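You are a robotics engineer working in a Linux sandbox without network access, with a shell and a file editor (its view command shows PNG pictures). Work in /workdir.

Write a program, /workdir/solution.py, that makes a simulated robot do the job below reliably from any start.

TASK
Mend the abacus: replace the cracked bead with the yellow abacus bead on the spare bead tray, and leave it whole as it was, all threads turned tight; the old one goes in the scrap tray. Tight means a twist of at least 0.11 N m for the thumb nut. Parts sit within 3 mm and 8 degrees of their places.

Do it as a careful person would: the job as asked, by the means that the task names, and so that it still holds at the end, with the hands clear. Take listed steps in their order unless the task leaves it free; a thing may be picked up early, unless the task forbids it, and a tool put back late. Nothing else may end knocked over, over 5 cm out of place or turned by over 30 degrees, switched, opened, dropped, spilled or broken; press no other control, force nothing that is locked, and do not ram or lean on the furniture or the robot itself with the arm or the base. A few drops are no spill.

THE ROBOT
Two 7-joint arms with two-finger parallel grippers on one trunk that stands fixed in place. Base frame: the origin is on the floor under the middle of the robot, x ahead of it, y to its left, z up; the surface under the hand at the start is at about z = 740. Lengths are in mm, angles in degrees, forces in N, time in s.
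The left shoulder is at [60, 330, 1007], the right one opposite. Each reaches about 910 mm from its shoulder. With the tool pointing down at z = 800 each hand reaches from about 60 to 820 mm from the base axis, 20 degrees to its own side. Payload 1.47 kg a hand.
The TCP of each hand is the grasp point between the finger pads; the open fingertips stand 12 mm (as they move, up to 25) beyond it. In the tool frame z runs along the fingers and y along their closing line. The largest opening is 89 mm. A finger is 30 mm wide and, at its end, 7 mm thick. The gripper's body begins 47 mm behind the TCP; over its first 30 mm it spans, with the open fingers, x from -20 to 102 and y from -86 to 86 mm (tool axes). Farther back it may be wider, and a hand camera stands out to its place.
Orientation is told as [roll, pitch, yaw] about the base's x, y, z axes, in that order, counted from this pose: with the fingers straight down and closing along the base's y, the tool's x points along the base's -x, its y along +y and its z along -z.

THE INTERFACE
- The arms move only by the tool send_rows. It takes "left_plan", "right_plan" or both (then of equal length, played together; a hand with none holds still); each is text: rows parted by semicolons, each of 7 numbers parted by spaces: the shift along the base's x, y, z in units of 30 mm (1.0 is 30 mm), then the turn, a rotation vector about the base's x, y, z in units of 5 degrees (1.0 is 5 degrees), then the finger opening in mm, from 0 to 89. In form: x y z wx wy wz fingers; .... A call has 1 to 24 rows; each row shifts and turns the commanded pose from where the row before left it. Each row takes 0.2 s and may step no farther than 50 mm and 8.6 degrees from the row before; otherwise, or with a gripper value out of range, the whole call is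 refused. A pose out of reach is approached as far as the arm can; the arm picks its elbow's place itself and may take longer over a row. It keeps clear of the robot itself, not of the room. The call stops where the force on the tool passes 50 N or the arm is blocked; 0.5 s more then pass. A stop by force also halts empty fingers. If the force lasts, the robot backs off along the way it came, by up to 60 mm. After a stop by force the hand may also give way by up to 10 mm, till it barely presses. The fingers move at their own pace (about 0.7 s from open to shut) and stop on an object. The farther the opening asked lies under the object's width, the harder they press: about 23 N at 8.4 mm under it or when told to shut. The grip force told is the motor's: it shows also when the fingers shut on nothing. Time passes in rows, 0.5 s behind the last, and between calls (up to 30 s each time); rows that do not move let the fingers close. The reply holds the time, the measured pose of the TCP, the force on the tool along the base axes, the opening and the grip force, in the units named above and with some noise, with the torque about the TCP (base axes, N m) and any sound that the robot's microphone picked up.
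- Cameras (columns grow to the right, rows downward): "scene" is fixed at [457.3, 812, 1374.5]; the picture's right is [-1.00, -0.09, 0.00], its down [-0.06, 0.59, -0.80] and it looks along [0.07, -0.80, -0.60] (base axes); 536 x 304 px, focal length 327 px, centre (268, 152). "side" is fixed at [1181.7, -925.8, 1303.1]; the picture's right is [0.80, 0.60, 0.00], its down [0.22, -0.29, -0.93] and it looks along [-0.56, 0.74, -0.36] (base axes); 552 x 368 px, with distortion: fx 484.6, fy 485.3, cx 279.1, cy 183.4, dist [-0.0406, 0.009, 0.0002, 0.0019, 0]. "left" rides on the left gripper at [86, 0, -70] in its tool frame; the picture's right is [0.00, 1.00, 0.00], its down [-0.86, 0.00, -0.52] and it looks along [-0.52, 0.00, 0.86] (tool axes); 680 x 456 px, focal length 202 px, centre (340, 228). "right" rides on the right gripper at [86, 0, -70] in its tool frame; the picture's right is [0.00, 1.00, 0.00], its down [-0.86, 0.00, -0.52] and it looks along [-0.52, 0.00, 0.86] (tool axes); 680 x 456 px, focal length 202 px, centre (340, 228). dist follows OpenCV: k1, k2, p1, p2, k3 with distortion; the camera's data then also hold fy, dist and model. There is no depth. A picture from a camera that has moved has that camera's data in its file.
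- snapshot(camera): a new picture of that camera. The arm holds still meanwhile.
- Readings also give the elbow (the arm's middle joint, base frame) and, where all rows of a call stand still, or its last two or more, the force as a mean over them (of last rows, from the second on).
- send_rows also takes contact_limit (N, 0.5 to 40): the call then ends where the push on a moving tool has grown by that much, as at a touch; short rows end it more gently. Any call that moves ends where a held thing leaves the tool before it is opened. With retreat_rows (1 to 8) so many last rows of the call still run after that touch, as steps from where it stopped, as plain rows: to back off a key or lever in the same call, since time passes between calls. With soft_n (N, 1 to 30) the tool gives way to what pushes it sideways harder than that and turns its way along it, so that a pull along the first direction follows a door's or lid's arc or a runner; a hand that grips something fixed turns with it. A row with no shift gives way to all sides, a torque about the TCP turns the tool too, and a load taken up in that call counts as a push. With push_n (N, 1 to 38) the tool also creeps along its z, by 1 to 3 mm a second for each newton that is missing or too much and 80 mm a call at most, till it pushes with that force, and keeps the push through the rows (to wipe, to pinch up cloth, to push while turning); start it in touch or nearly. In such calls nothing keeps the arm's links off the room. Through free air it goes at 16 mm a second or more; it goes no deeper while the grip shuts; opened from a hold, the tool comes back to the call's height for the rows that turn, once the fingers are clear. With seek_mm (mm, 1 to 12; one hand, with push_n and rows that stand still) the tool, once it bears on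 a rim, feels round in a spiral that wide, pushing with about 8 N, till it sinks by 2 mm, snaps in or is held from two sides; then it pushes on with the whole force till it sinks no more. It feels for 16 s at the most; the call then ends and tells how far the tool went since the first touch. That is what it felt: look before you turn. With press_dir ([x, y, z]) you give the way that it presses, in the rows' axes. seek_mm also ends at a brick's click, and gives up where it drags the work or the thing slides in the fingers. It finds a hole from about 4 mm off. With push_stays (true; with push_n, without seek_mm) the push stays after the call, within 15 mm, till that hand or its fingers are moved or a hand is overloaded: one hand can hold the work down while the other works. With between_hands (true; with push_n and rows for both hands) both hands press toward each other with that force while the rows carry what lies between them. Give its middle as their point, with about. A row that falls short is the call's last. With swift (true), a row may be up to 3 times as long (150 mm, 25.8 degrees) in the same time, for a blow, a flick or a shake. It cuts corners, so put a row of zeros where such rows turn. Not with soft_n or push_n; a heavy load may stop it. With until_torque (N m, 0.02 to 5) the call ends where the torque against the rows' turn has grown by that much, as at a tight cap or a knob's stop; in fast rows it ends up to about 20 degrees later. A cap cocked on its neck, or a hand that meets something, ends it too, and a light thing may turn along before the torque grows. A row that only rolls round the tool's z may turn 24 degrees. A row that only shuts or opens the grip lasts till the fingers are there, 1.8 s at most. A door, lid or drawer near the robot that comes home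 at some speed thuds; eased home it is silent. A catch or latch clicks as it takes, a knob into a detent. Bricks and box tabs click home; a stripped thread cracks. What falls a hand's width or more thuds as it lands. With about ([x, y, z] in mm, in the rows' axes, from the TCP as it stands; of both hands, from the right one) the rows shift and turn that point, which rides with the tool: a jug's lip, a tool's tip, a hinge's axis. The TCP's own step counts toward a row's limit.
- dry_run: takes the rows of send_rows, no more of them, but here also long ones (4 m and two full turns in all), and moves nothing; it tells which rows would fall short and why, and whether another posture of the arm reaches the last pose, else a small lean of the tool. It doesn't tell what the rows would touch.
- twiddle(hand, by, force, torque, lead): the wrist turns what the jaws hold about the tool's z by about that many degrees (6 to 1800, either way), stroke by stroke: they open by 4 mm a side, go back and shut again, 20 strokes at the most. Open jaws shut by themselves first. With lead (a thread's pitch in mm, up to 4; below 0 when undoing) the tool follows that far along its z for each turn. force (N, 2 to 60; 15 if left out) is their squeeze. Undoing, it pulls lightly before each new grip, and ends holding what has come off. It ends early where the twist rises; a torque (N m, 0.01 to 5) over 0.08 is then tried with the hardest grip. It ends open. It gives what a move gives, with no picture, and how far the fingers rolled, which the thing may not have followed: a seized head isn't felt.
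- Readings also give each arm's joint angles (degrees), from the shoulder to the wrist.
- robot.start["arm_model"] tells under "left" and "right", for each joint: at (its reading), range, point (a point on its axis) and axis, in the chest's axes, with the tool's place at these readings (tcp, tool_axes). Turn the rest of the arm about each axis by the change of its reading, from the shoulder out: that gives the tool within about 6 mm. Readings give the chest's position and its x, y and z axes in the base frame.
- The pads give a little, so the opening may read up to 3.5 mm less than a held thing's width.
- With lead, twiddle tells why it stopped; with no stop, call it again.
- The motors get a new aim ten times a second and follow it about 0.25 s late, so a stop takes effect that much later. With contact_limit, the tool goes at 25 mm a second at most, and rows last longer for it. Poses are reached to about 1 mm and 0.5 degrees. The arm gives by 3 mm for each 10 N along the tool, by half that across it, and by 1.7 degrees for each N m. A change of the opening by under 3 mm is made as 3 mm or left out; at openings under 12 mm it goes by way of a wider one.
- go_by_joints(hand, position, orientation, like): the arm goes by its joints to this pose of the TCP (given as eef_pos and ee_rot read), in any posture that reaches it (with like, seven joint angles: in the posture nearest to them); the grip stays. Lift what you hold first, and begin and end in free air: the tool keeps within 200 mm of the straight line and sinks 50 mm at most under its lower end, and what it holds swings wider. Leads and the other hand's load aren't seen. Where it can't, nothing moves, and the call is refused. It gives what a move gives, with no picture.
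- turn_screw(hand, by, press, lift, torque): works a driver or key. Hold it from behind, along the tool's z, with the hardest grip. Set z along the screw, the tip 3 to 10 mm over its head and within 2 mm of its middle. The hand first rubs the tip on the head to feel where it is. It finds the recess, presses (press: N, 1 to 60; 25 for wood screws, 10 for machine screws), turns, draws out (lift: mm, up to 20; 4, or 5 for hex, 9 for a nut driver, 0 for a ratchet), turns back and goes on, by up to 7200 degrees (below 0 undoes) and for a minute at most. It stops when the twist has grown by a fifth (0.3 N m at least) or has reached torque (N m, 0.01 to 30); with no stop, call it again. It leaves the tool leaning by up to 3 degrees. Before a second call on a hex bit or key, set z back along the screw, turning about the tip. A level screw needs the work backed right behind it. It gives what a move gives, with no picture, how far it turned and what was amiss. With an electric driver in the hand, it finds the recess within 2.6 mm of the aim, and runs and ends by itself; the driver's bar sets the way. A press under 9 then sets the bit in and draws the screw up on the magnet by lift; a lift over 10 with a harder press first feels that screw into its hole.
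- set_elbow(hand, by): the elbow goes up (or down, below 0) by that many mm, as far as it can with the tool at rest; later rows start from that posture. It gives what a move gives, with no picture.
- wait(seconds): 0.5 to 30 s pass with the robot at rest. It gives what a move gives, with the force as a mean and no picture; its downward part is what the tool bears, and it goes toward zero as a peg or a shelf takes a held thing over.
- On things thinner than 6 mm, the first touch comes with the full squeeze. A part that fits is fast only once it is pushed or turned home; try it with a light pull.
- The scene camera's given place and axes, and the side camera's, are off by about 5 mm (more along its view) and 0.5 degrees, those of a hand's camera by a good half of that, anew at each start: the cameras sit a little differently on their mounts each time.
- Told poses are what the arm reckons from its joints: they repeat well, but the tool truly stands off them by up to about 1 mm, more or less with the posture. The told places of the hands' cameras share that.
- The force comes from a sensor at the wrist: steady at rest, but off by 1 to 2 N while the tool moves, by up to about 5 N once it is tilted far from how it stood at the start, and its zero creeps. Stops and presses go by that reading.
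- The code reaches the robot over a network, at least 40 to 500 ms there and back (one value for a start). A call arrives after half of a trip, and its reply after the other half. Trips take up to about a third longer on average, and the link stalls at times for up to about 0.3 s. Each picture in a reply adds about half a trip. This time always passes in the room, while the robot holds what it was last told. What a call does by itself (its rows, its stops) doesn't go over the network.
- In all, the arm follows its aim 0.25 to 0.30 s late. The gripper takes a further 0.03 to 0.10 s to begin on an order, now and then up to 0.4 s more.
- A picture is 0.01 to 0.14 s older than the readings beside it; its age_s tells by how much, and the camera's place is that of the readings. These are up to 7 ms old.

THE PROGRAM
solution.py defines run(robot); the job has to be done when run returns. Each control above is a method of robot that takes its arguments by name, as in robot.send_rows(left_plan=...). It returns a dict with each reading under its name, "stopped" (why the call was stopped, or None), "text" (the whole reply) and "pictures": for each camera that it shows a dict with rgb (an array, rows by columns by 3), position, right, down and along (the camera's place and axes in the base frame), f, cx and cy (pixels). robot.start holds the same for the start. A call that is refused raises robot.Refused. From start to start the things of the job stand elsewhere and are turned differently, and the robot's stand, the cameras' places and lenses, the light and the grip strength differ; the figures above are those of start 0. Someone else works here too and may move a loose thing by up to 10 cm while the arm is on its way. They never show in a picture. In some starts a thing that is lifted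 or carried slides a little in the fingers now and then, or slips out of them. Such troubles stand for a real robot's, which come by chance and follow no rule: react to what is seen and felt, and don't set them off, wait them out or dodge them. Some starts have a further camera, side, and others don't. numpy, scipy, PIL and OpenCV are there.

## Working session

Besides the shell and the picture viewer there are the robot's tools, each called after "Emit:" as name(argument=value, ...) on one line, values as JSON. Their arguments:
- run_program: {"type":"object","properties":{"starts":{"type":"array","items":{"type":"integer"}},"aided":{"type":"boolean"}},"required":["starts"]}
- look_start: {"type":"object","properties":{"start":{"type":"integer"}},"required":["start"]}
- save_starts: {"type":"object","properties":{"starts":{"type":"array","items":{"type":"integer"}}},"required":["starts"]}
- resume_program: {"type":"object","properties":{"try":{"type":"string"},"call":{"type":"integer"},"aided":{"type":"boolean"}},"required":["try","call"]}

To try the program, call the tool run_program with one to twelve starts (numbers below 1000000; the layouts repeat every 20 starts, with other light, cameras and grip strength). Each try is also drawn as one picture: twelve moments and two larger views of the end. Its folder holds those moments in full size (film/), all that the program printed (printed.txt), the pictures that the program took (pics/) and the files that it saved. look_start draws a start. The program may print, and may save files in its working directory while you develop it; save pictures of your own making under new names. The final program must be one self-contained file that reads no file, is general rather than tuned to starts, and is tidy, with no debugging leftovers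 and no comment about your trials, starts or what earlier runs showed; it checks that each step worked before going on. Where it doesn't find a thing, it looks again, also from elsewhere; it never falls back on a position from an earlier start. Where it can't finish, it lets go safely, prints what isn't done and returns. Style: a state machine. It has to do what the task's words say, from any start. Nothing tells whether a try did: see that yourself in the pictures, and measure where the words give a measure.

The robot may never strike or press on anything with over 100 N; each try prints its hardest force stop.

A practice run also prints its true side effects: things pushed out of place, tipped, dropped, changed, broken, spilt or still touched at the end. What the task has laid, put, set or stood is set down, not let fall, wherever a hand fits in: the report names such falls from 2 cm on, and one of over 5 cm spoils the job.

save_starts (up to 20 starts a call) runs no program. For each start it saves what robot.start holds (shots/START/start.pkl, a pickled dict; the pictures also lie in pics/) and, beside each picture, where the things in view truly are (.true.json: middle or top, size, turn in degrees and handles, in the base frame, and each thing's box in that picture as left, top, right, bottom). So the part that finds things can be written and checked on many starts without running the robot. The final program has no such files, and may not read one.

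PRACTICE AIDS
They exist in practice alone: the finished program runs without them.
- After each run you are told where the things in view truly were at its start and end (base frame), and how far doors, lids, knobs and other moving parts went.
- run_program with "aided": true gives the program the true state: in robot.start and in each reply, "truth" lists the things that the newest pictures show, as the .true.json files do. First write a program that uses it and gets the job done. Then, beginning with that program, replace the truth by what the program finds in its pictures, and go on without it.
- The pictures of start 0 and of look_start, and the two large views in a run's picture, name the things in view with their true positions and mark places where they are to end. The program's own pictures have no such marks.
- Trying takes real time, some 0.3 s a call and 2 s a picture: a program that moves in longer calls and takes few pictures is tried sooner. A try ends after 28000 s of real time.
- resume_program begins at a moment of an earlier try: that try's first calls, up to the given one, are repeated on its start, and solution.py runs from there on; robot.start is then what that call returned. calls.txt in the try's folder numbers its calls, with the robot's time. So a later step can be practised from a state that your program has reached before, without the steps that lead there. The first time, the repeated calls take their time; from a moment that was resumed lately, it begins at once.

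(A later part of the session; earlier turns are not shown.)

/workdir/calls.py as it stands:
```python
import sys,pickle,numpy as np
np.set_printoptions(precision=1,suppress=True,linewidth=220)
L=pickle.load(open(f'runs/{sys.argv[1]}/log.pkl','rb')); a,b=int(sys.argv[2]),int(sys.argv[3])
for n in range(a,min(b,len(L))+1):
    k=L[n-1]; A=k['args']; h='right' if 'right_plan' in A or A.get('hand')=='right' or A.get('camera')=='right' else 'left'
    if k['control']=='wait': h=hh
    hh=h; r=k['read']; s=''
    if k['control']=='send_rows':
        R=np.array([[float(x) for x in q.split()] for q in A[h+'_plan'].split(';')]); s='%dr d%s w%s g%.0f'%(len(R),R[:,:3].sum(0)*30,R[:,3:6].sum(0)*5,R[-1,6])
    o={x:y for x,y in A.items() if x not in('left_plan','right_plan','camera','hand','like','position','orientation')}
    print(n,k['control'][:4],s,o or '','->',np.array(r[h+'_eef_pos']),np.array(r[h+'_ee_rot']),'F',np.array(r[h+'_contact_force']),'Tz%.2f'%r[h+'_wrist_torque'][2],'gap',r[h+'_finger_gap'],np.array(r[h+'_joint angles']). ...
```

```bash
cd /workdir; awk -F'[][ ]' '$2>=70 && $2<=112' runs/019_start4/notes.txt | cut -c1-150; python3 calls.py 019_start4 84 92 | cut -c1-200; awk -F'[][ ]' '$2>=74 && $2<=100' runs/019_start9/notes.txt | cut -c1-150
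```

```text
[70 127s]    roll 300 False at [547.6 177.8 948.6] hd 133 F[ 0.5 -1.4  3.4] Tz -0.03
[72 129s]    feel False to [547.7 177.8 956.6] at [548.1 178.7 955.1] F[ 0.2 -0.3  0. ]
[72 129s]    nut_lifts LIFTS True undone 2340
[73 131s]    feel False to [547.7 177.8 986.7] at [547.5 178.9 985.2] F[ 0.2 -0.3 -0.5]
[75 134s] DROP ('unscrew', 'thumb nut') 38.08542490393961
[75 134s] PRINT unscrew: practice drop
[75 134s] == recover:thumb nut left wall 542
[75 134s] == locate:thumb nut left wall 542
[77 135s]    measure_abacus True [547.7 178.6 739.7] -17.7 s0.87
[77 135s]    height_over_seat ('thumb nut', 0.0)
[77 135s] == unscrew:thumb nut left wall 543
[81 145s]    measure_abacus True [547.4 177.9 739.7] -17.6 s0.89
[83 146s]    measure_abacus True [547.5 177.8 739.6] -17.6 s0.88
[85 149s]    feel False to [547.5 177.8 947.1] at [547.6 177.1 947. ] F[ 0.5 -0.3  0.3]
[86 149s]    measure_abacus True [547.6 177.9 739.9] -17.6 s0.87
[88 154s]    roll 300 False at [550.  178.9 945.6] hd 133 F[3.5 1.9 3.9] Tz -0.14
[90 156s]    feel True to [550.  178.9 953.6] at [550.  179.  945.6] F[2.5 1.1 0.8]
[91 157s]    feel True to [550.  178.9 953.6] at [548.9 177.5 947.1] F[ 1.1 -1.5  0.2]
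[92 158s]    feel False to [550.  178.9 953.6] at [548.2 176.9 952.5] F[ 0.  -0.2 -0.3]
[92 158s]    nut_lifts LIFTS True undone 2340
[93 159s]    feel False to [550.  178.9 959.1] at [547.7 177.  958.2] F[ 0.2 -0.3  0. ]
[93 159s] == park:thumb nut left wall 659
[96 164s]    measure_held [ 0.8  0.1 40.8] [ 0.1 -0.  -0.3] bite 9 s0.61
[99 169s]    feel False to [633.1  54.3 789.8] at [631.8  53.4 789.1] F[ 0.4  0.  -0.4]
[100 172s]    feel True to [633.1  54.3 766.8] at [632.   53.6 769.8] F[ 0.  -0.2  0.6]
[102 174s]    feel False to [632.   53.6 791.8] at [631.8  53.8 792. ] F[ 0.3 -0.2 -0.5]
[103 176s] == take_off:top rail left wall 676
[108 182s]    measure_abacus False [547.6 177.9 739.9] -17.6 s0.25
[108 182s] PRINT take_off: the abacus has moved
[108 182s] == recover:top rail left wall 680
[109 183s] == find_abacus: left wall 681
[111 186s]    measure_abacus False [547.6 177.9 739.9] -17.6 s0.24
84 send 1r d[ 0.1  0.  -2.2] w[-0.  0.  0.] g44  -> [547.4 177.4 970. ] [ 0.  -0.1 12.8] F [ 0.  -0.1  0.1] Tz-0.02 gap 43.9  
85 send 6r d[  0.    0.1 -23. ] w[0. 0. 0.] g44 {'contact_limit': 3.0} -> [547.6 177.1 947. ] [ 0.  -0.1 12.8] F [ 0.5 -0.3  0.3] Tz-0.01 gap 43.9  
86 snap   -> [547.6 177.1 947. ] [ 0.  -0.1 12.8] F [ 0.5 -0.3  0.3] Tz-0.01 gap 43.9  
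87 send 1r d[0. 0. 0.] w[0. 0. 0.] g0  -> [547.5 177.5 947.1] [ 0.  -0.1 12.8] F [-0.2  1.   0.4] Tz0.00 gap 27.5  
88 send 13r d[0. 0. 0.] w[  0.   0. 300.] g0 {'push_n': 3} -> [550.  178.9 945.6] [ -0.1   0.1 -47. ] F [3.5 1.9 3.9] Tz-0.14 gap 26.5  
89 send 1r d[0.9 0.7 0. ] w[0. 0. 0.] g0  -> [550.  178.9 945.6] [ -0.1   0.1 -46.9] F [2.2 1.9 3.9] Tz-0.08 gap 26.5  
90 send 6r d[-0.9 -0.7  8. ] w[0. 0. 0.] g0 {'contact_limit': 2.5} -> [550.  179.  945.6] [ -0.1   0.2 -46.8] F [2.5 1.1 0.8] Tz-0.11 gap 26.5  stopped in row 3 (left hand): the force on the tool chan
91 send 2r d[-0.9 -0.6  7.9] w[0. 0. 0.] g0 {'contact_limit': 3.0} -> [548.9 177.5 947.1] [ -0.1   0.  -47.3] F [ 1.1 -1.5  0.2] Tz0.00 gap 26.5  stopped in row 2 (left hand): the force on the tool ch
92 send 2r d[-0.7 -0.5  6.1] w[0. 0. 0.] g0 {'contact_limit': 3.5} -> [548.2 176.9 952.5] [  0.    0.1 -47.3] F [ 0.  -0.2 -0.3] Tz-0.02 gap 26.5  
[74 149s]    feel False to [543.3 162.1 955.9] at [542.9 161.9 954.1] F[-0.1 -0.1 -0.6]
[74 149s]    nut_lifts LIFTS True undone 2340
[75 151s]    feel False to [543.3 162.1 976. ] at [542.6 161.9 974.1] F[ 0.  -0.2 -0.4]
[77 154s] DROP ('unscrew', 'thumb nut') 28.131251721964848
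[77 154s] PRINT unscrew: practice drop
[77 154s] == recover:thumb nut left wall 606
[78 155s] == locate:thumb nut left wall 606
[80 156s]    measure_abacus True [543.4 161.4 739.8] 11.7 s0.86
[80 156s]    height_over_seat ('thumb nut', -1.0)
[80 156s] == unscrew:thumb nut left wall 608
[84 167s]    measure_abacus True [543.7 161.7 739.6] 11.8 s0.88
[86 169s]    measure_abacus True [543.8 161.7 739.5] 11.8 s0.88
[88 172s]    feel False to [543.8 161.7 947. ] at [544.  162.2 947.4] F[ 0.2 -0.4 -0.2]
[89 172s]    measure_abacus True [543.9 161.6 739.4] 11.8 s0.87
[91 178s] PRINT unscrew: the part slipped out of the fingers
[91 178s] == recover:thumb nut left wall 686
[93 181s]    feel False to [544.8 163.  962. ] at [545.  162.5 961.5] F[-0.2  0.2 -0.4]
[94 182s] == unscrew:thumb nut left wall 695
[97 191s]    measure_abacus False [543.9 161.6 739.4] 11.8 s0.16
[97 191s] PRINT unscrew: the abacus has moved
[97 191s] == recover:thumb nut left wall 701
[97 191s] == find_abacus: left wall 701
[99 196s]    measure_abacus False [543.9 161.6 739.4] 11.8 s0.15
```

```bash
cd /workdir; awk -F'[][ ]' '$2>=205 && $2<=262' runs/019_start1/notes.txt | cut -c1-150; python3 calls.py 019_start1 244 252 j | cut -c1-240
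```

```text
[206 311s]    feel False to [607.8 -31.2 949.3] at [607.8 -30.8 949.6] F[-0.1 -0.3 -0.9]
[207 311s]    measure_held [-0.   0.1 19.7] [-0.1  0.   0. ] bite 18 s1.00
[207 311s] == perch:third red bead left wall 873
[210 314s]    measure_held [-0.1  0.  19.1] [-0.3  0.   0. ] bite 19 s0.95
[210 314s]    refine top rail [682.5 174.4 740. ] -165.1 s0.97
[213 319s]    feel True to [676.1 198.4 780.1] at [676.5 198.8 799.1] F[ 0.4 -0.1  0.7]
[214 320s]    feel True to [676.1 198.4 780.1] at [676.7 198.6 799.1] F[ 0.5 -0.5  0.8]
[215 322s]    feel True to [676.1 198.4 780.1] at [676.8 198.7 799. ] F[ 0.4 -1.   0.4]
[215 322s] PRINT perch: something is in the way of the third red bead
[215 322s] == recover:third red bead left wall 892
[217 330s]    feel False to [676.8 198.7 962. ] at [676.3 198.7 961.7] F[ 0.3 -0.5  0. ]
[218 331s] == perch:third red bead left wall 906
[220 332s]    measure_held [-0.1 -0.3 18.9] [-0.2  0.   0. ] bite 19 s1.00
[220 332s]    refine top rail [682.3 173.5 740. ] -165.1 s0.98
[223 337s]    feel True to [675.6 197.4 779.9] at [676.5 197.  799.9] F[0.3 0.  0.1]
[224 338s]    feel True to [675.6 197.4 779.9] at [676.3 197.4 799.4] F[ 0.7 -0.3  0.8]
[225 339s]    feel True to [675.6 197.4 779.9] at [676.4 197.5 799.1] F[ 0.6 -1.   0.6]
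[225 339s] PRINT perch: something is in the way of the third red bead
[225 339s] == recover:third red bead left wall 922
[227 348s]    feel False to [676.4 197.5 962. ] at [675.  197.3 961.5] F[ 0.4 -0.8 -0.4]
[228 349s] == park:third red bead left wall 935
[230 351s]    measure_held [-0.1  0.3 18.3] [-0.  0.  0.] bite 19 s0.90
[233 356s]    feel False to [742.1 258.3 773.9] at [741.8 257.7 773.5] F[ 0.4 -0.6  0. ]
[234 358s]    feel True to [742.1 258.3 744.3] at [741.9 258.  764.7] F[ 0.  -0.4  0. ]
[236 361s]    feel False to [741.9 258.  786.6] at [741.8 257.6 786.9] F[ 0.4 -0.9 -0.5]
[237 362s] == take_off:beam left wall 951
[242 369s]    measure_abacus True [584.   12.7 739.8] 28.1 s0.93
[244 372s]    feel False to [584.   12.7 924.8] at [583.6  12.8 924. ] F[ 0.3 -0.8 -0.2]
[245 372s]    measure_abacus True [583.9  12.6 739.6] 28.1 s0.88
[247 376s]    feel False to [583.9  12.6 879.6] at [583.7  12.9 878.5] F[ 0.4 -1.2 -0.5]
[248 376s]    measure_abacus True [583.8  13.  739.4] 28.1 s0.80
[250 382s]    feel False to [583.9  12.6 955.1] at [583.7  12.6 953.8] F[ 0.2 -0.4 -1.2]
[251 382s]    measure_held [ 0.1  0.4 25.5] [ 0.  -0.2  0.2] bite 12 s0.90
[251 382s] == park:beam left wall 1008
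[252 383s] PRINT park: the part slipped out of the fingers
[252 383s] == recover:beam left wall 1012
[253 384s] == locate:beam left wall 1014
[255 385s]    measure_abacus True [584.2  12.5 739.7] 28.1 s0.84
[255 385s]    height_over_seat ('beam', None)
[257 387s]    measure_abacus True [584.3  12.8 739.7] 28.1 s0.89
[257 387s]    height_over_seat ('beam', None)
[259 389s]    measure_abacus True [584.6  12.6 739.7] 28.1 s0.87
[259 389s]    height_over_seat ('beam', None)
[261 393s]    measure_abacus True [584.3  13.  739.7] 28.1 s0.85
[261 393s]    height_over_seat ('beam', None)
244 send 7r d[  0.    0.4 -31.2] w[0. 0. 0.] g46 {'contact_limit': 3.0} -> [583.6  12.8 924. ] [ -0.1  -0.3 117.8] F [ 0.3 -0.8 -0.2] Tz0.01 gap 46.0 [ 33  30  -2  83   1  67 -32] 
245 snap   -> [583.6  12.8 924. ] [ -0.1  -0.3 117.8] F [ 0.3 -0.8 -0.2] Tz0.01 gap 46.0 [ 33  30  -2  83   1  67 -32] 
246 send 1r d[-0.1 -0.1 -2.2] w[-0.1 -0.   0.1] g46  -> [583.8  12.8 922.2] [ -0.1  -0.3 117.8] F [ 0.3 -0.6 -0.1] Tz0.01 gap 46.0 [ 33  30  -2  84   1  67 -31] 
247 send 10r d[  0.   -0.1 -42.9] w[0. 0. 0.] g46 {'contact_limit': 3.0} -> [583.7  12.9 878.5] [ -0.1  -0.3 117.8] F [ 0.4 -1.2 -0.5] Tz0.01 gap 46.0 [ 33  32  -2  87   1  61 -31] 
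248 snap   -> [583.7  12.9 878.5] [ -0.1  -0.3 117.8] F [ 0.4 -1.2 -0.5] Tz0.01 gap 46.0 [ 33  32  -2  87   1  61 -31] 
249 send 1r d[0. 0. 0.] w[0. 0. 0.] g0  -> [584.4  13.4 879.1] [  0.2  -0.1 118.2] F [ 1.3  0.  -0.5] Tz0.13 gap 28.1 [ 32  32  -2  87   1  61 -31] 
250 send 17r d[ 0.   0.  75.5] w[0. 0. 0.] g0 {'contact_limit': 3.0} -> [583.7  12.6 953.8] [  0.2   0.  118. ] F [ 0.2 -0.4 -1.2] Tz0.00 gap 28.1 [ 32  29  -1  80   1  71 -31] 
251 snap   -> [583.7  12.6 953.8] [  0.2   0.  118. ] F [ 0.2 -0.4 -1.2] Tz0.00 gap 28.1 [ 32  29  -1  80   1  71 -31] 
252 send 1r d[ 0.   0.  29.9] w[0. 0. 0.] g0  -> [583.5  13.  983.9] [  0.2   0.  118. ] F [ 0.2 -0.7 -0.5] Tz0.00 gap 0.0 [ 32  28  -1  76   1  76 -31] stopped in row 1 (left hand): the held thing left the tool; the commanded pose is now t
```

```bash
cd /workdir && ls && wc -l src/* && cat mk.sh && cat x1.py && cat dev.py
```

```text
calls.py
dev.py
e1.py
e2.py
e3.py
e4.py
e5.py
e6.py
e7.py
ed.py
held.py
lib0.py
m1.py
mk.sh
mont.py
ortho.py
pics
runs
shots
shots.py
solution.py
src
start0
summ.py
t1.py
t10.py
t11.py
t12.py
t13.py
t14.py
t15.py
t16.py
t17.py
t18.py
t19.py
t2.py
t20.py
t21.py
t22.py
t23.py
t3.py
t4.py
t5.py
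t6.py
t7.py
t8.py
t9.py
v
x0.py
x1.py
x2.py
  184 src/a_geom.py
  273 src/b_view.py
  188 src/c_find.py
  105 src/d_parts.py
  243 src/e_arm.py
  145 src/f_bench.py
   74 src/g_plan.py
  618 src/h_job.py
   65 src/z_dev.py
 1895 total
cat src/[a-y]_*.py src/z_dev.py $1 > solution.py
_hold = Job.hold; _done = set(); _rs = np.random.RandomState(int(_tm.time() * 1000) % 100000)
def _drop(self, part, pose, tcp):
    _hold(self, part, pose, tcp); arm = self.arm; key = (TAG[0].split(':')[0], part.name)
    if key not in _done and key not in [('take_off', n) for n in ('first red bead', 'third red bead', 'beam', 'cracked bead')] + [('pick_up', 'first red bead')]:
        _done.add(key); h = _rs.uniform(28, 40)
        arm.slide(at_height(arm.aim.p, tcp[2] + h)); arm.fingers(part.width + 5); self.link.call('wait', seconds=1); note('DROP', key, h)
        raise Slipped('practice drop')
Job.hold = _drop
import pickle,glob,json,os,sys,time
import numpy as np, cv2
exec(compile(''.join(open(f).read() for f in sorted(glob.glob('/workdir/src/[a-y]_*.py'))),'all','exec'))
def toolpose(rd,h):
    return Pose(rd[h+'_eef_pos'],Rotation.from_euler('xyz',rd[h+'_ee_rot'],degrees=True).as_matrix()@np.diag([-1.,1,-1]))
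def load(run,mount=np.zeros(6)):
    out=[]
    for s in pickle.load(open(f'/workdir/runs/{run}/shots.pkl','rb')):
        h=s['cam']; v=View(s['pic'],mount,toolpose(s['read'],h),s['read'][h+'_finger_gap']) if h in('left','right') else View(s['pic'])
        v.tag=s['tag']; v.read=s['read']; v.raw=s['pic']['rgb']; out.append(v)
    return out
def overlay(v,items,sc=3,pad=25,box=None,hand=False,text=''):
    im=cv2.resize(np.ascontiguousarray(getattr(v,'raw',v.rgb.astype('u1'))),None,fx=sc,fy=sc,interpolation=cv2.INTER_CUBIC); P=[]
    for it in items:
        e=Edges(v,it[0],it[1],2,*it[2:]); ok=e.agreement() if len(e.points) else []
        for p,o in zip(e.pixels,ok):
            cv2.circle(im,tuple(int(round(a)) for a in (p+.5)*sc-.5),1,(0,255,0) if o else (255,0,255),-1)
        P.append(e.pixels)
    if hand:
        for s in v.hand:
            px=v.project(v.tool(np.vstack([np.linspace(a,b,8) for a in s.corners for b in s.corners]))); px=px[px[:,0]>-900]
            if len(px): cv2.polylines(im,[cv2.convexHull(((px+.5)*sc).astype('i4'))],True,(0,255,255),1)
    if box is None:
        P=np.vstack(P); 
        box=(max(0,P[:,0].min()-pad),max(0,P[:,1].min()-pad),P[:,0].max()+pad,P[:,1].max()+pad) if len(P) else (0,0,680,456)
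    l,t,r,b=[int(a*sc) for a in box]; im=im[t:b,l:r].copy()
    cv2.putText(im,getattr(v,'tag','')+' '+text,(3,14),0,0.5,(0,255,255),1); return im
def sheet(ims,width=1900,name='a'):
    rows=[[]]; w=0
    for i in ims:
        i=i[:,:width]
        if w+i.shape[1]>width: rows.append([]); w=0
        rows[-1].append(i); w+=i.shape[1]
    H=[max(i.shape[0] for i in r) for r in rows]; W=np.zeros((sum(H),max(sum(i.shape[1] for i in r) for r in rows),3),'u1'); y=0
    for r,h in zip(rows,H):
        x=0
        for i in r: W[y:y+i.shape[0],x:x+i.shape[1]]=i if i.ndim==3 else i[...,None]; x+=i.shape[1]
        y+=h
    cv2.imwrite(f'/workdir/v/{name}.png',W[...,::-1])
def truth_abacus(rd):
    t=[t for t in rd['truth'] if t['name']=='abacus base'][0]
    return Pose.upright([*t['centre'][:2],740],t['yaw']+90)
np.set_printoptions(precision=2,suppress=True,linewidth=200)
def start_views(s):
    d=pickle.load(open(f'/workdir/shots/{s}/start.pkl','rb')); out={}
    for c,p in d['pictures'].items():
        v=View(p,np.zeros(6),toolpose(d,c),89) if c in('left','right') else View(p); v.raw=p['rgb']; v.tag=f'{s}{c}'; out[c]=v
    T=[t for f in glob.glob(f'/workdir/shots/{s}/pics/*.true.json') for t in json.load(open(f))['things']]
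    return out,T
sh=lambda S,y,z:[s.shifted(np.array([0,y,z],float)) for s in S]
FULL=frame_shape()+bead_shape('yellow',0,78)+sh(bar_shape(4.3,7),0,BEAM_SEAT)+sum([bead_shape('red',y,126) for y in(-50,0,50)],[])+sh(bar_shape(3.6,3.6),0,RAIL_SEAT)+sh(nut_shape(),0,170)
def readlog(run): return pickle.load(open(f'/workdir/runs/{run}/log.pkl','rb'))
def logviews(run,tags=None,mount=None):
    L=readlog(run); F=sorted(glob.glob(f'/workdir/runs/{run}/pics/*.json'),key=lambda f:int(os.path.basename(f).split('_')[0])); M={}
    for f in F:
        j=json.load(open(f)); M[(tuple(np.round(j['position'],1)),j.get('age_s'))]=f[:-4]+'png'
    out=[]
    for n,k in enumerate(L):
        if k['control']!='snapshot' or (tags and not any(t in k['tag'] for t in tags)): continue
        for c,p in k['pics'].items():
            f=M.get((tuple(np.round(p['position'],1)),p.get('age_s')))
            if f is None: continue
            rgb=cv2.imread(f)[...,::-1]; p={**p,'rgb':rgb}
            v=View(p,k['mounts'].get(c,np.zeros(6)) if mount is None else mount,toolpose(k['read'],c),k['read'][c+'_finger_gap']) if c in('left','right') else View(p)
            v.raw=rgb; v.tag=f"{n+1} {k['tag']}"; v.read=k['read']; v.n=n+1; out.append(v)
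    return out
def bench_at(L,n):
    k=L[n-1]; b=Bench(); P=lambda t: None if t is None else Pose(*t); s=k['bench']
    b.abacus=P(s['abacus']); b.scrap_tray=s['tray']
    for p,(pl,pose,ih,seat,spot) in zip(b.parts,s['parts']):
        p.place=Place[pl]; p.pose=P(pose); p.in_hand=P(ih); p.seat=seat; p.spot=P(spot)
    return b
_VC={}
def shot(run,n):
    if run not in _VC:
        M={}
        for f in glob.glob(f'/workdir/runs/{run}/pics/*.json'):
            if f.endswith('true.json'): continue
            j=json.load(open(f)); M.setdefault((tuple(np.round(j['position'],1)),j.get('age_s')),[]).append(f[:-4]+'png')
        _VC[run]=(readlog(run),M)
    L,M=_VC[run]; k=L[n-1]
    (c,p),=k['pics'].items(); rgb=cv2.imread(sorted(M[(tuple(np.round(p['position'],1)),p.get('age_s'))])[0])[...,::-1]; p={**p,'rgb':rgb}
    v=View(p,k['mounts'].get(c,np.zeros(6)),toolpose(k['read'],c),k['read'][c+'_finger_gap']) if c in('left','right') else View(p)
    v.raw=rgb; v.tag=f"{run[-2:]}/{n} {k['tag']}"; v.read=k['read']; v.n=n; v.truth=k['reply'].get('truth')
    return v,bench_at(L,n)
def snaps(run,a=0,b=10**9):
    if run not in _VC: shot(run,next(i+1 for i,k in enumerate(readlog(run)) if k['control']=='snapshot'))
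    return [i+1 for i,k in enumerate(_VC[run][0]) if k['control']=='snapshot' and a<=i+1<=b]
def show(run,ns,sc=1,name='a',marks=True,box=(0,0,680,456),width=2100):
    ims=[]
    for n in ns:
        v,b=shot(run,n); it=[]
        if marks and v.tool is not None and b.abacus is not None: it=[(b.abacus_shape(),b.abacus,b.load(v))]+b.load(v)
        ims.append(overlay(v,it,sc,box=box,hand=marks and v.tool is not None))
    sheet(ims,width,name)
def mapim(b,sc=1.5,extra=()):
    Rm=b.room(); im=np.dstack([255-b.map.height*3]*3).astype('u1'); im[Rm.to_edge==0]=im[Rm.to_edge==0]//2+np.array([0,0,90],'u1'); im[Rm.to_things[198]==0]=(255,0,0)
    for p in b.parts:
        if p.spot is not None: b.map.grid.paint(im,p.outline(p.spot),(0,150,0))
    if b.scrap_tray is not None: b.map.grid.paint(im,b.scrap_tray+circle(8,0,0),(255,0,255))
    for pts in extra: b.map.grid.paint(im,pts,(255,150,0))
    return cv2.resize(np.ascontiguousarray(im.swapaxes(0,1)[::-1,::-1][20:200]),None,fx=sc,fy=sc)
def surveyed(run,upto=26):
    ns=snaps(run,0,upto); vb=[shot(run,n) for n in ns]; b=vb[-1][1]
    for v,bb in vb[1:]:
        if v.tag.split()[1].startswith('survey'):
            v.mount=vb[-1][0].mount; b.chart(v)
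    return b,[v for v,_ in vb]
```

```bash
cd /workdir && cat src/h_job.py | head -520
```

```text
# ---------------------------------------------------------------- the job

class State(Enum):
    (PLAN, FIND_ABACUS, SURVEY, FETCH_CLOSER, UNSCREW, TAKE_OFF, PARK, PERCH, SCRAP, LOCATE, PICK_UP, PUT_ON,
     SCREW_DOWN, PUT_BACK, CHECK, RECOVER, GIVE_UP, DONE) = range(18)


STROKE = 2 * WRIST_RANGE
THREAD_ANGLE = 360 * THREAD_LENGTH
TIGHT_TWIST = 0.18
LEAST_BITE = 6.5
ATTEMPTS = 7


class Job:
    """The state machine.  Each state is the method of its name and returns the next; a Setback leads to RECOVER."""

    def __init__(self, robot):
        self.link = Link(robot)
        self.arms = [Arm(self.link, side) for side in SHOULDERS]
        self.bench = Bench()
        self.start_views = [View(picture) for picture in robot.start['pictures'].values()]
        self.arm = self.part = None
        self.abacus_lost = True
        self.undone = 0.0          # how far the nut is turned back from its seat
        self.tight = True
        self.fetched = np.zeros(3)
        self.visits = Counter()
        self.attempt = 0           # how often the present state has been entered for the present part

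    def run(self):
        state = State.PLAN
        while state is not State.DONE:
            self.visits[state, self.part] += 1
            self.attempt = self.visits[state, self.part]
            if state is not State.PLAN and self.attempt > ATTEMPTS * (3 if state is State.RECOVER else 1):
                state = State.GIVE_UP
            try:
                state = getattr(self, state.name.lower())()
            except Setback as setback:
                self.note(state, setback)
                state = State.RECOVER

    def note(self, state, setback):
        print(f'{state.name.lower()}: {setback}')
        if isinstance(setback, Slipped) and self.bench.held:
            self.lose(self.bench.held)

    # ------------------------------------------------------------ states

    def plan(self):
        """Choose the next step from where the parts are."""
        bench = self.bench
        self.part = bench.held
        if self.abacus_lost:
            return State.FIND_ABACUS
        if self.part and bench.cracked.place is not Place.ABACUS and self.delivers(self.arm, self.part):
            return State.SCRAP if self.part is bench.cracked else State.PUT_ON
        if self.part:
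            fresh = self.part in bench.reds and self.visits[State.PERCH, self.part] < 2
            return State.PERCH if fresh else State.PARK
        if bench.scrap_tray is None or bench.spare.pose is None:
            return State.SURVEY
        if bench.at(Place.UNKNOWN):
            self.part = bench.at(Place.UNKNOWN)[0]
            return State.LOCATE
        if bench.cracked.place is Place.ABACUS:
            self.part = bench.at(Place.ABACUS)[0]
            if self.part is not bench.nut:
                return State.TAKE_OFF
            return State.UNSCREW if any(map(self.serves_all, self.arms)) else State.FETCH_CLOSER
        for self.part in [bench.cracked, bench.spare] + bench.upper_parts[::-1]:
            if self.part.place is Place.TABLE:
                return State.PICK_UP
        if not self.tight:
            return State.SCREW_DOWN
        return State.PUT_BACK if self.fetched.any() else State.CHECK

    def find_abacus(self):
        """Go and look closely wherever the abacus may be; a held bar would hide it from straight above."""
        self.take_over(self.arm or self.arms[0])
        arm = self.arm
        for rough in self.abacus_guesses():
            if self.start_views:
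                arm.square_up(rough.p)
                self.start_views = None
            facing = arm.facing(rough.p)
            aside = 110 * arm.outward * towards(facing + 90) * isinstance(self.bench.held, Bar)
            if self.bench.measure_abacus(arm.look_from(at_height(rough.p + aside, 1040), facing, 15), rough):
                self.abacus_lost = False
                return State.PLAN
        raise Setback('the abacus is not to be seen')

    def survey(self):
        """Chart the table, and find the scrap tray and the spare bead."""
        for arm in self.arms:
            if self.use(arm):
                self.look_around()
            if self.bench.scrap_tray is not None and self.bench.spare.pose is not None:
                return State.PLAN
        raise Setback(f'the {"scrap tray" if self.bench.scrap_tray is None else "spare bead"} is not to be seen')

    def fetch_closer(self):
        """Bring an abacus that stands too far off within reach."""
        ends = np.array([part.tcp(self.bench.seat(part, CLEAR_OF_RODS), 0) for part in self.bench.upper_parts])

        def cost_of(shifts):
            stretch = np.max([spare_reach(arm.side, ends + shifts[:, None]).min(axis=1) for arm in self.arms], axis=0)
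            return np.where(stretch > REACH_MARGIN + 8, np.linalg.norm(shifts, axis=1), np.inf)

        shift = free_shift(self.bench, cost_of)
        if shift is None:
            raise Setback('there is no room for the abacus within reach')
        self.carry_abacus(shift)
        return State.PLAN

    def put_back(self):
        shift = free_shift(self.bench, lambda shifts: np.linalg.norm(shifts + self.fetched, axis=1))
        if shift is not None and np.linalg.norm(shift) > 5:
            self.carry_abacus(-self.fetched if np.linalg.norm(shift + self.fetched) < 8 else shift)
        self.fetched = np.zeros(3)
        return State.PLAN

    def unscrew(self):
        nut = self.bench.nut
        self.use(self.choose(self.serves_all))
        arm = self.arm
        self.keep_spots()
        self.grip_on_abacus(nut, arm.facing(self.bench.abacus.p) - WRIST_RANGE)
        self.tight = False
        for _ in range(14):
            if arm.roll(STROKE, push_n=3):
                raise Setback('the hand was stopped while undoing the nut')
            self.wind_nut(STROKE)
            arm.relax()
            resting = arm.pose.p
            if self.undone > THREAD_ANGLE / 2 and self.nut_lifts():
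                self.lift_off(nut, Pose.upright(self.bench.seat(nut), arm.heading - 90), resting)
                return State.PLAN
            self.regrip_nut(-STROKE)
        raise Setback('the nut does not come off')

    def take_off(self):
        bench, part = self.bench, self.part
        fitting = self.serves_all if part in bench.upper_parts else lambda arm: self.delivers(arm, part)
        self.use(self.choose(lambda arm: self.serves(arm, part), fitting))
        self.grip_on_abacus(part, seat_heading(bench, self.arm, part))
        part.turn = min(part.turns, key=lambda angle: abs(wrap(self.arm.heading - bench.abacus.yaw - angle)))
        self.lift_off(part, Pose.upright(bench.seat(part), self.arm.heading - 90), self.arm.pose.p)
        self.check_bite(part, bench.seat(part), Place.ABACUS)
        return State.PLAN

    def park(self):
        """Set the held part down on free table: to keep it, or to pass it to the other arm."""
        bench, part, arm = self.bench, self.part, self.arm
        passing = bench.cracked.place is not Place.ABACUS and not self.delivers(arm, part)
        arms = [arm] + [other for other in self.arms if passing and other is not arm and self.attempt <= ATTEMPTS]
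        for _ in range(4):
            if part.spot is None or not arm.reaches(part.tcp(part.spot.p, part.spot.yaw + 90) + 60 * UP,
                                                    part.spot.yaw + 90, part.tilt):
                part.spot = free_spot(bench, arms, part, bench.room(part))
            heading = arm.unwound(part.spot.yaw + 90, part.spot.p)
            self.watch(arm.look_over(part.spot.p, heading, part.tilt))
            foot, part.spot = part.spot.p, None
            if spot_clearance(part, bench.room(part), foot[None], heading)[0] > 4:
                self.set_down(part, foot, heading)
                return State.PLAN
        raise Setback(f'no free place for the {part.name} holds good')

    def perch(self):
        """Set the held red bead on the parked rail, if that can be done."""
        bench, part, arm, rail = self.bench, self.part, self.arm, self.bench.rail
        foot = lambda: rail.pose([0, rail.stations[bench.reds.index(part)], BAR_HEIGHT])
        heading = arm.unwound(rail.pose.yaw + 90, foot())
        if abs(heading - arm.facing(foot())) < 120 and arm.reaches(part.tcp(foot(), heading) + 60 * UP):
            view = self.watch(arm.look_over(foot(), heading, 0))
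            if bench.measure_lying(rail, [view], 6):
                self.set_down(part, foot(), heading)
        return State.PLAN

    def scrap(self):
        bench, part = self.bench, self.part
        self.find_scrap_tray()
        heading = self.scrap_heading(self.arm)
        if heading is None:
            return State.PLAN
        self.set_down(part, bench.scrap_tray + TRAY_FLOOR * UP, heading)
        self.check_scrap()
        return State.PLAN

    def locate(self):
        """Look for a part that is not where it was: on its seat, round the last place known, then everywhere."""
        bench, part = self.bench, self.part
        vacant = part is not bench.cracked or bench.spare.place is not Place.ABACUS
        if vacant and apart(part.pose.p, bench.seat(part)) < 120 and self.seated(part):
            part.place = Place.ABACUS
            return State.PLAN
        self.arm.fingers(89)
        for view in self.views_of(part.pose.p):
            if bench.sight(part, view, view.camera.p, 1.2 * (view.camera.p[2] - TABLE)):
                return State.PLAN
        raise Setback(f'the {part.name} is not to be seen')

    def pick_up(self):
        """Take a part from the table, with the fingers as far down as they go."""
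        bench, part = self.bench, self.part

        def heading_of(arm, least=0):
            room = bench.room(part, tray=part.pose.p if part is bench.spare else None)
            return table_heading(arm, part, part.pose, room, least)

        self.use(self.choose(lambda arm: heading_of(arm) is not None,
                             lambda arm: self.attempt < 3 or heading_of(arm, 5) is not None,
                             lambda arm: self.delivers(arm, part)))
        arm = self.arm
        arm.fingers(part.opening)
        overview = arm.look_over(part.pose.p, heading_of(arm), part.tilt)
        if not bench.sight(part, overview, part.pose.p, 125):
            part.place = Place.UNKNOWN
            raise Setback(f'the {part.name} is no longer there')
        bench.chart(overview)
        heading, yaw = heading_of(arm), part.pose.yaw
        if heading is None:
            raise Setback(f'the {part.name} lies out of reach')
        grip = lambda up: (part.tcp(part.pose.p, heading) + up * UP, heading + wrap(part.pose.yaw - yaw), part.tilt)
        arm.travel(*grip(60))
        self.look_at_lying(part, [overview, arm.look()], 8)
        arm.move(*grip(42))
        if arm.slide(grip(9)[0]):
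            arm.feel(grip(-6)[0], step=2.0)
        if arm.pose.p[2] > part.level + part.shoulder + fingertip(part.width) - LEAST_BITE + part.tilt / 10:
            raise Setback(f'the fingers met something above the {part.name}')
        arm.move(arm.aim.p + (fingertip(part.width) - fingertip(part.opening) + 0.8) * UP)
        self.look_at_lying(part, [arm.look()], 3)
        arm.grasp(part.width)
        self.hold(part, Pose.upright(part.pose.p, arm.heading - 90), arm.pose.p)
        arm.move(arm.aim.p + 35 * UP, step=12)
        self.check_bite(part, part.pose.p, Place.TABLE)
        return State.PLAN

    def put_on(self):
        """Thread the held part onto its rods and let go of it on its seat.  After two misses it is taken up afresh."""
        bench, part, arm = self.bench, self.part, self.arm
        if self.attempt % 3 == 0:
            return State.PARK
        is_nut = part is bench.nut
        heading = arm.facing(bench.abacus.p) + WRIST_RANGE if is_nut else seat_heading(bench, arm, part)
        yaw = bench.abacus.yaw
        over_seat = lambda height: tool_for(part, bench.seat(part, height), heading + wrap(bench.abacus.yaw - yaw))
        point, heading_now, tilt = over_seat(CLEAR_OF_RODS + 18)
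        nearer_side = heading_now + np.copysign(90, wrap(heading_now - arm.facing(point)))
        aside = -60 * towards(heading_now) if part.tilt else 45 * towards(nearer_side)
        self.look_at_abacus(arm.look_from(point + aside, heading_now, tilt))
        arm.move(*over_seat(CLEAR_OF_RODS + 18))
        arm.move(*over_seat(CLEAR_OF_RODS - 2))
        (bench.measure_held if isinstance(part, Bar) else self.look_at_abacus)(arm.look())
        arm.move(*over_seat(CLEAR_OF_RODS - 3))
        self.lower_onto(part, over_seat(part.seat[2])[0][2])
        if is_nut:
            self.start_nut()
        self.let_go(part, Place.ABACUS)
        self.lose(part, bench.seat(part))
        if not self.seated(part):
            raise Setback(f'the {part.name} is not on its seat')
        part.place = Place.ABACUS
        return State.PLAN

    def screw_down(self):
        nut = self.bench.nut
        self.use(self.choose(lambda arm: self.serves(arm, nut)))
        arm = self.arm
        self.grip_on_abacus(nut, arm.facing(self.bench.abacus.p) + WRIST_RANGE)
        for _ in range(14):
            heading = arm.heading
            stopped = arm.roll(-STROKE, step=23.9 if self.undone > 2.5 * STROKE else 12.5, push_n=3, until_torque=0.08)
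            self.wind_nut(arm.heading - heading)
            if stopped and self.tighten():
                self.wind_nut(-self.undone)
                self.let_go(nut, Place.ABACUS)
                self.tight = self.seated(nut, within=1.6)
                if not self.tight:
                    raise Setback('the nut binds above the rail')
                return State.PLAN
            arm.relax()
            self.regrip_nut(arm.facing(arm.aim.p) + WRIST_RANGE - arm.heading)
        raise Setback('the nut does not get tight')

    def check(self):
        """Look the finished work over, then clear the hands away."""
        self.part = self.bench.cracked
        self.check_scrap()
        self.arm.rest()
        print('The abacus is mended: the spare bead is on, the nut is tight and the cracked bead is in the scrap tray.')
        return State.DONE

    def recover(self):
        """Get the hand out of whatever it was doing."""
        arm = self.arm
        if not self.bench.held and arm.grip == 0:
            arm.fingers(self.part.seat_opening if self.part else 45)
        arm.aim = arm.pose
        top = TABLE + CLEAR_OF_RODS + 32
        if arm.aim.p[2] < top - 3 and not arm.slide(arm.within_reach(at_height(arm.aim.p, top), arm.heading, arm.tilt)):
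            if self.bench.held and apart(arm.aim.p, self.bench.seat(self.bench.held)) < 25:
                self.let_go(self.bench.held, Place.ABACUS)
            raise Setback('the hand does not come free')
        arm.rise()
        if arm.awkward:
            arm.square_up(arm.aim.p)
        return State.PLAN

    def give_up(self):
        bench = self.bench
        for step in (self.recover, self.set_load_down, self.recover):
            try:
                step()
            except Setback as setback:
                self.note(State.GIVE_UP, setback)
        wanted = {part: Place.SCRAP_TRAY if part is bench.cracked else Place.ABACUS for part in bench.parts}
        left = [f'the {part.name} is not in its place' for part in bench.parts if part.place is not wanted[part]]
        print('Not done:', '; '.join(left + ['the nut is not tight'] * (not self.tight)) or 'the last check')
        return State.DONE

    # ------------------------------------------------------------ which arm

    def serves(self, arm, part):
        return seat_heading(self.bench, arm, part) is not None

    def serves_all(self, arm):
        return all(self.serves(arm, part) for part in self.bench.upper_parts)

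    def scrap_heading(self, arm):
        bench = self.bench
        room = bench.room(bench.cracked, bench.scrap_tray)
        return table_heading(arm, bench.cracked, Pose(bench.scrap_tray), room, least=3)

    def delivers(self, arm, part):
        return self.scrap_heading(arm) is not None if part is self.bench.cracked else self.serves(arm, part)

    def choose(self, *needs):
        """The arm that meets the needs, the first of which is a must; the one at work if both do."""
        arm = min(self.arms, key=lambda arm: [not need(arm) for need in needs] + [arm is not self.arm])
        if not needs[0](arm):
            raise Setback('neither arm reaches there')
        return arm

    def take_over(self, arm):
        """Make that arm the one at work, with the other out of its way."""
        if arm is not self.arm:
            next(other for other in self.arms if other is not arm).rest()
            self.arm = arm
            if self.bench.abacus is not None:
                arm.square_up(self.bench.abacus.p)

    def use(self, arm):
        """Put that arm to work; the first time, its camera is calibrated and it looks round.  Tells if it was ready."""
        self.take_over(arm)
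        ready = arm.calibrated
        if not ready:
            self.calibrate_camera()
            self.look_around()
        return ready

    # ------------------------------------------------------------ looking

    def calibrate_camera(self):
        arm, bench = self.arm, self.bench
        place, facing = bench.abacus.p, arm.facing(bench.abacus.p)
        views = [arm.look_from(at_height(place, 1040), facing, 15)]
        self.abacus_lost = not bench.measure_abacus(views[0], bench.abacus)
        if self.abacus_lost:
            raise Setback('the abacus has moved')
        views += [arm.look_from(at_height(place, z), facing + swing, tilt)
                  for swing, z, tilt in ((-125, 1000, 0), (-45, 985, 35), (45, 985, 0), (125, 1000, 0))]
        found = calibrate(views, bench.abacus_shape(), bench.abacus)
        if found is None:
            raise Setback('the views of the abacus do not agree')
        (arm.mount, bench.abacus), arm.calibrated = found, True
        for view in views:
            self.take_in(view)

    def look_around(self):
        self.arm.fingers(50)
        for view in self.arm.look_around():
            self.take_in(view)

    def take_in(self, view):
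        bench = self.bench
        if bench.spare.pose is None:
            bench.sight(bench.spare, view, view.camera.p, 1.1 * (view.camera.p[2] - TABLE))
        bench.sight_scrap_tray(view)
        bench.chart(view)

    def abacus_guesses(self):
        """Where it last stood, then what searches of wide views suggest."""
        scene = lambda: View(self.link.call('snapshot', camera='scene')['pictures']['scene'])
        if self.bench.abacus is not None:
            yield self.bench.abacus
        if self.start_views:
            yield from search_abacus(self.start_views)[:2]
        yield from search_abacus([scene(), self.arm.look()])[:2]
        for view in self.arm.look_around():
            yield from search_abacus([scene(), view])[:2]

    def views_of(self, point):
        """Views of a place from several sides, then of the whole table."""
        for swing in (0, -80, 80):
            yield self.arm.look_over(point, self.arm.facing(point) + swing, 20)
        for arm in [self.arm] if self.bench.held else sorted(self.arms, key=lambda arm: arm is not self.arm):
            self.use(arm)
            yield from arm.look_around()

    def watch(self, view):
        self.bench.measure_held(view)
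        self.bench.chart(view)
        return view

    def look_at_abacus(self, view):
        self.bench.measure_held(view)
        self.abacus_lost = not self.bench.measure_abacus(view)
        if self.abacus_lost:
            raise Setback('the abacus has moved')
        return view

    def look_at_lying(self, part, views, reach):
        if not self.bench.measure_lying(part, views, reach):
            raise Setback(f'the {part.name} has moved')

    def seated(self, part, within=3.0):
        """Whether the part is seen on its seat, from here or from another side."""
        arm, bench = self.arm, self.bench
        foot, heading, tilt = bench.seat(part), arm.heading, arm.tilt
        for swing, lean in ((heading - arm.facing(foot), tilt), (0, 30), (-50, 30), (50, 30)):
            heading = arm.facing(foot) + swing
            view = self.look_at_abacus(arm.look_from(at_height(foot, TRAVEL) - 2 * lean * towards(heading), heading, lean))
            height = bench.height_over_seat(part, view)
            if height is not None and height <= within:
                return True
        return False

    def find_scrap_tray(self):
        bench = self.bench
        for view in self.views_of(bench.scrap_tray):
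            bench.measure_held(view)
            if bench.sight_scrap_tray(view):
                bench.chart(view)
                return view
        raise Setback('the scrap tray is not to be seen')

    def check_scrap(self):
        bench, part = self.bench, self.bench.cracked
        view = self.find_scrap_tray()
        if not bench.sight(part, view, bench.scrap_tray, 125):
            part.place = Place.UNKNOWN
            raise Setback('the cracked bead is not to be seen in the scrap tray')
        if part.place is not Place.SCRAP_TRAY:
            raise Setback('the cracked bead lies beside the scrap tray')

    # ------------------------------------------------------------ handling

    def keep_spots(self):
        """Share the free table out among the parts before any comes off, the long ones first."""
        bench = self.bench
        for part in (bench.rail, bench.beam, bench.nut):
            if part.spot is None and part.place is Place.ABACUS:
                part.spot = free_spot(bench, [self.arm], part, bench.room(part))

    def grip_on_abacus(self, part, heading):
        arm, bench = self.arm, self.bench
        arm.fingers(part.seat_opening)
        yaw = bench.abacus.yaw
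        grip = lambda height: (part.tcp(bench.seat(part, height), heading), heading + wrap(bench.abacus.yaw - yaw), part.tilt)
        above = max(CLEAR_OF_RODS, part.seat[2] + 25)
        self.look_at_abacus(arm.look_from(grip(above + 20)[0] - 2 * part.tilt * towards(heading), heading, part.tilt))
        near = min(above, part.seat[2] + 45)
        arm.move(arm.within_reach(*grip(above)), *grip(above)[1:])
        if near < above and arm.feel(grip(near)[0]):
            raise Setback(f'the hand met something above the {part.name}')
        self.look_at_abacus(arm.look())
        arm.move(arm.within_reach(*grip(near - 2)), *grip(near)[1:])
        if not arm.slide(grip(None)[0]) and arm.pose.p[2] > grip(None)[0][2] + 2:
            raise Setback(f'the fingers met something above the {part.name}')
        self.look_at_abacus(arm.look())
        arm.grasp(part.width)

    def hold(self, part, pose, tcp):
        """Note the part as held; it stood at pose when the TCP was at that point."""
        part.in_hand, part.place = Pose(tcp, self.arm.pose.R).inverse() * pose, Place.HAND
        part.in_hand.p[1] = 0.0

    def lose(self, part, point=None):
        pose = self.arm.pose * part.in_hand
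        part.pose, part.place = Pose.upright(at_height(pose.p if point is None else point, TABLE), pose.yaw), Place.UNKNOWN

    def lift_off(self, part, pose, tcp):
        self.hold(part, pose, tcp)
        if not self.arm.slide(at_height(self.arm.aim.p, tcp[2] + CLEAR_OF_RODS - part.seat[2])):
            raise Setback(f'the {part.name} sticks on its rods')

    def check_bite(self, part, foot, place):
        """Look at the part just lifted from there; if it has slid far down the fingers, put it back."""
        self.bench.measure_held(self.arm.look())
        if part.bite < LEAST_BITE and self.attempt < 4:
            self.lower_onto(part, tool_for(part, foot, self.arm.heading)[0][2])
            self.let_go(part, place)
            raise Setback(f'the {part.name} slid in the fingers')

    def let_go(self, part, place):
        arm = self.arm
        pose = arm.pose * part.in_hand
        part.pose, part.place = Pose.upright(pose.p, pose.yaw), place
        arm.fingers(part.seat_opening if place is Place.ABACUS else part.opening)
        arm.aim = Pose(arm.pose.p, arm.aim.R)
        if not arm.slide(arm.aim.p + 22 * UP):
            raise Setback(f'the fingers do not come free of the {part.name}')
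        arm.rise(TABLE + CLEAR_OF_RODS + 30)

    def set_down(self, part, foot, heading):
```

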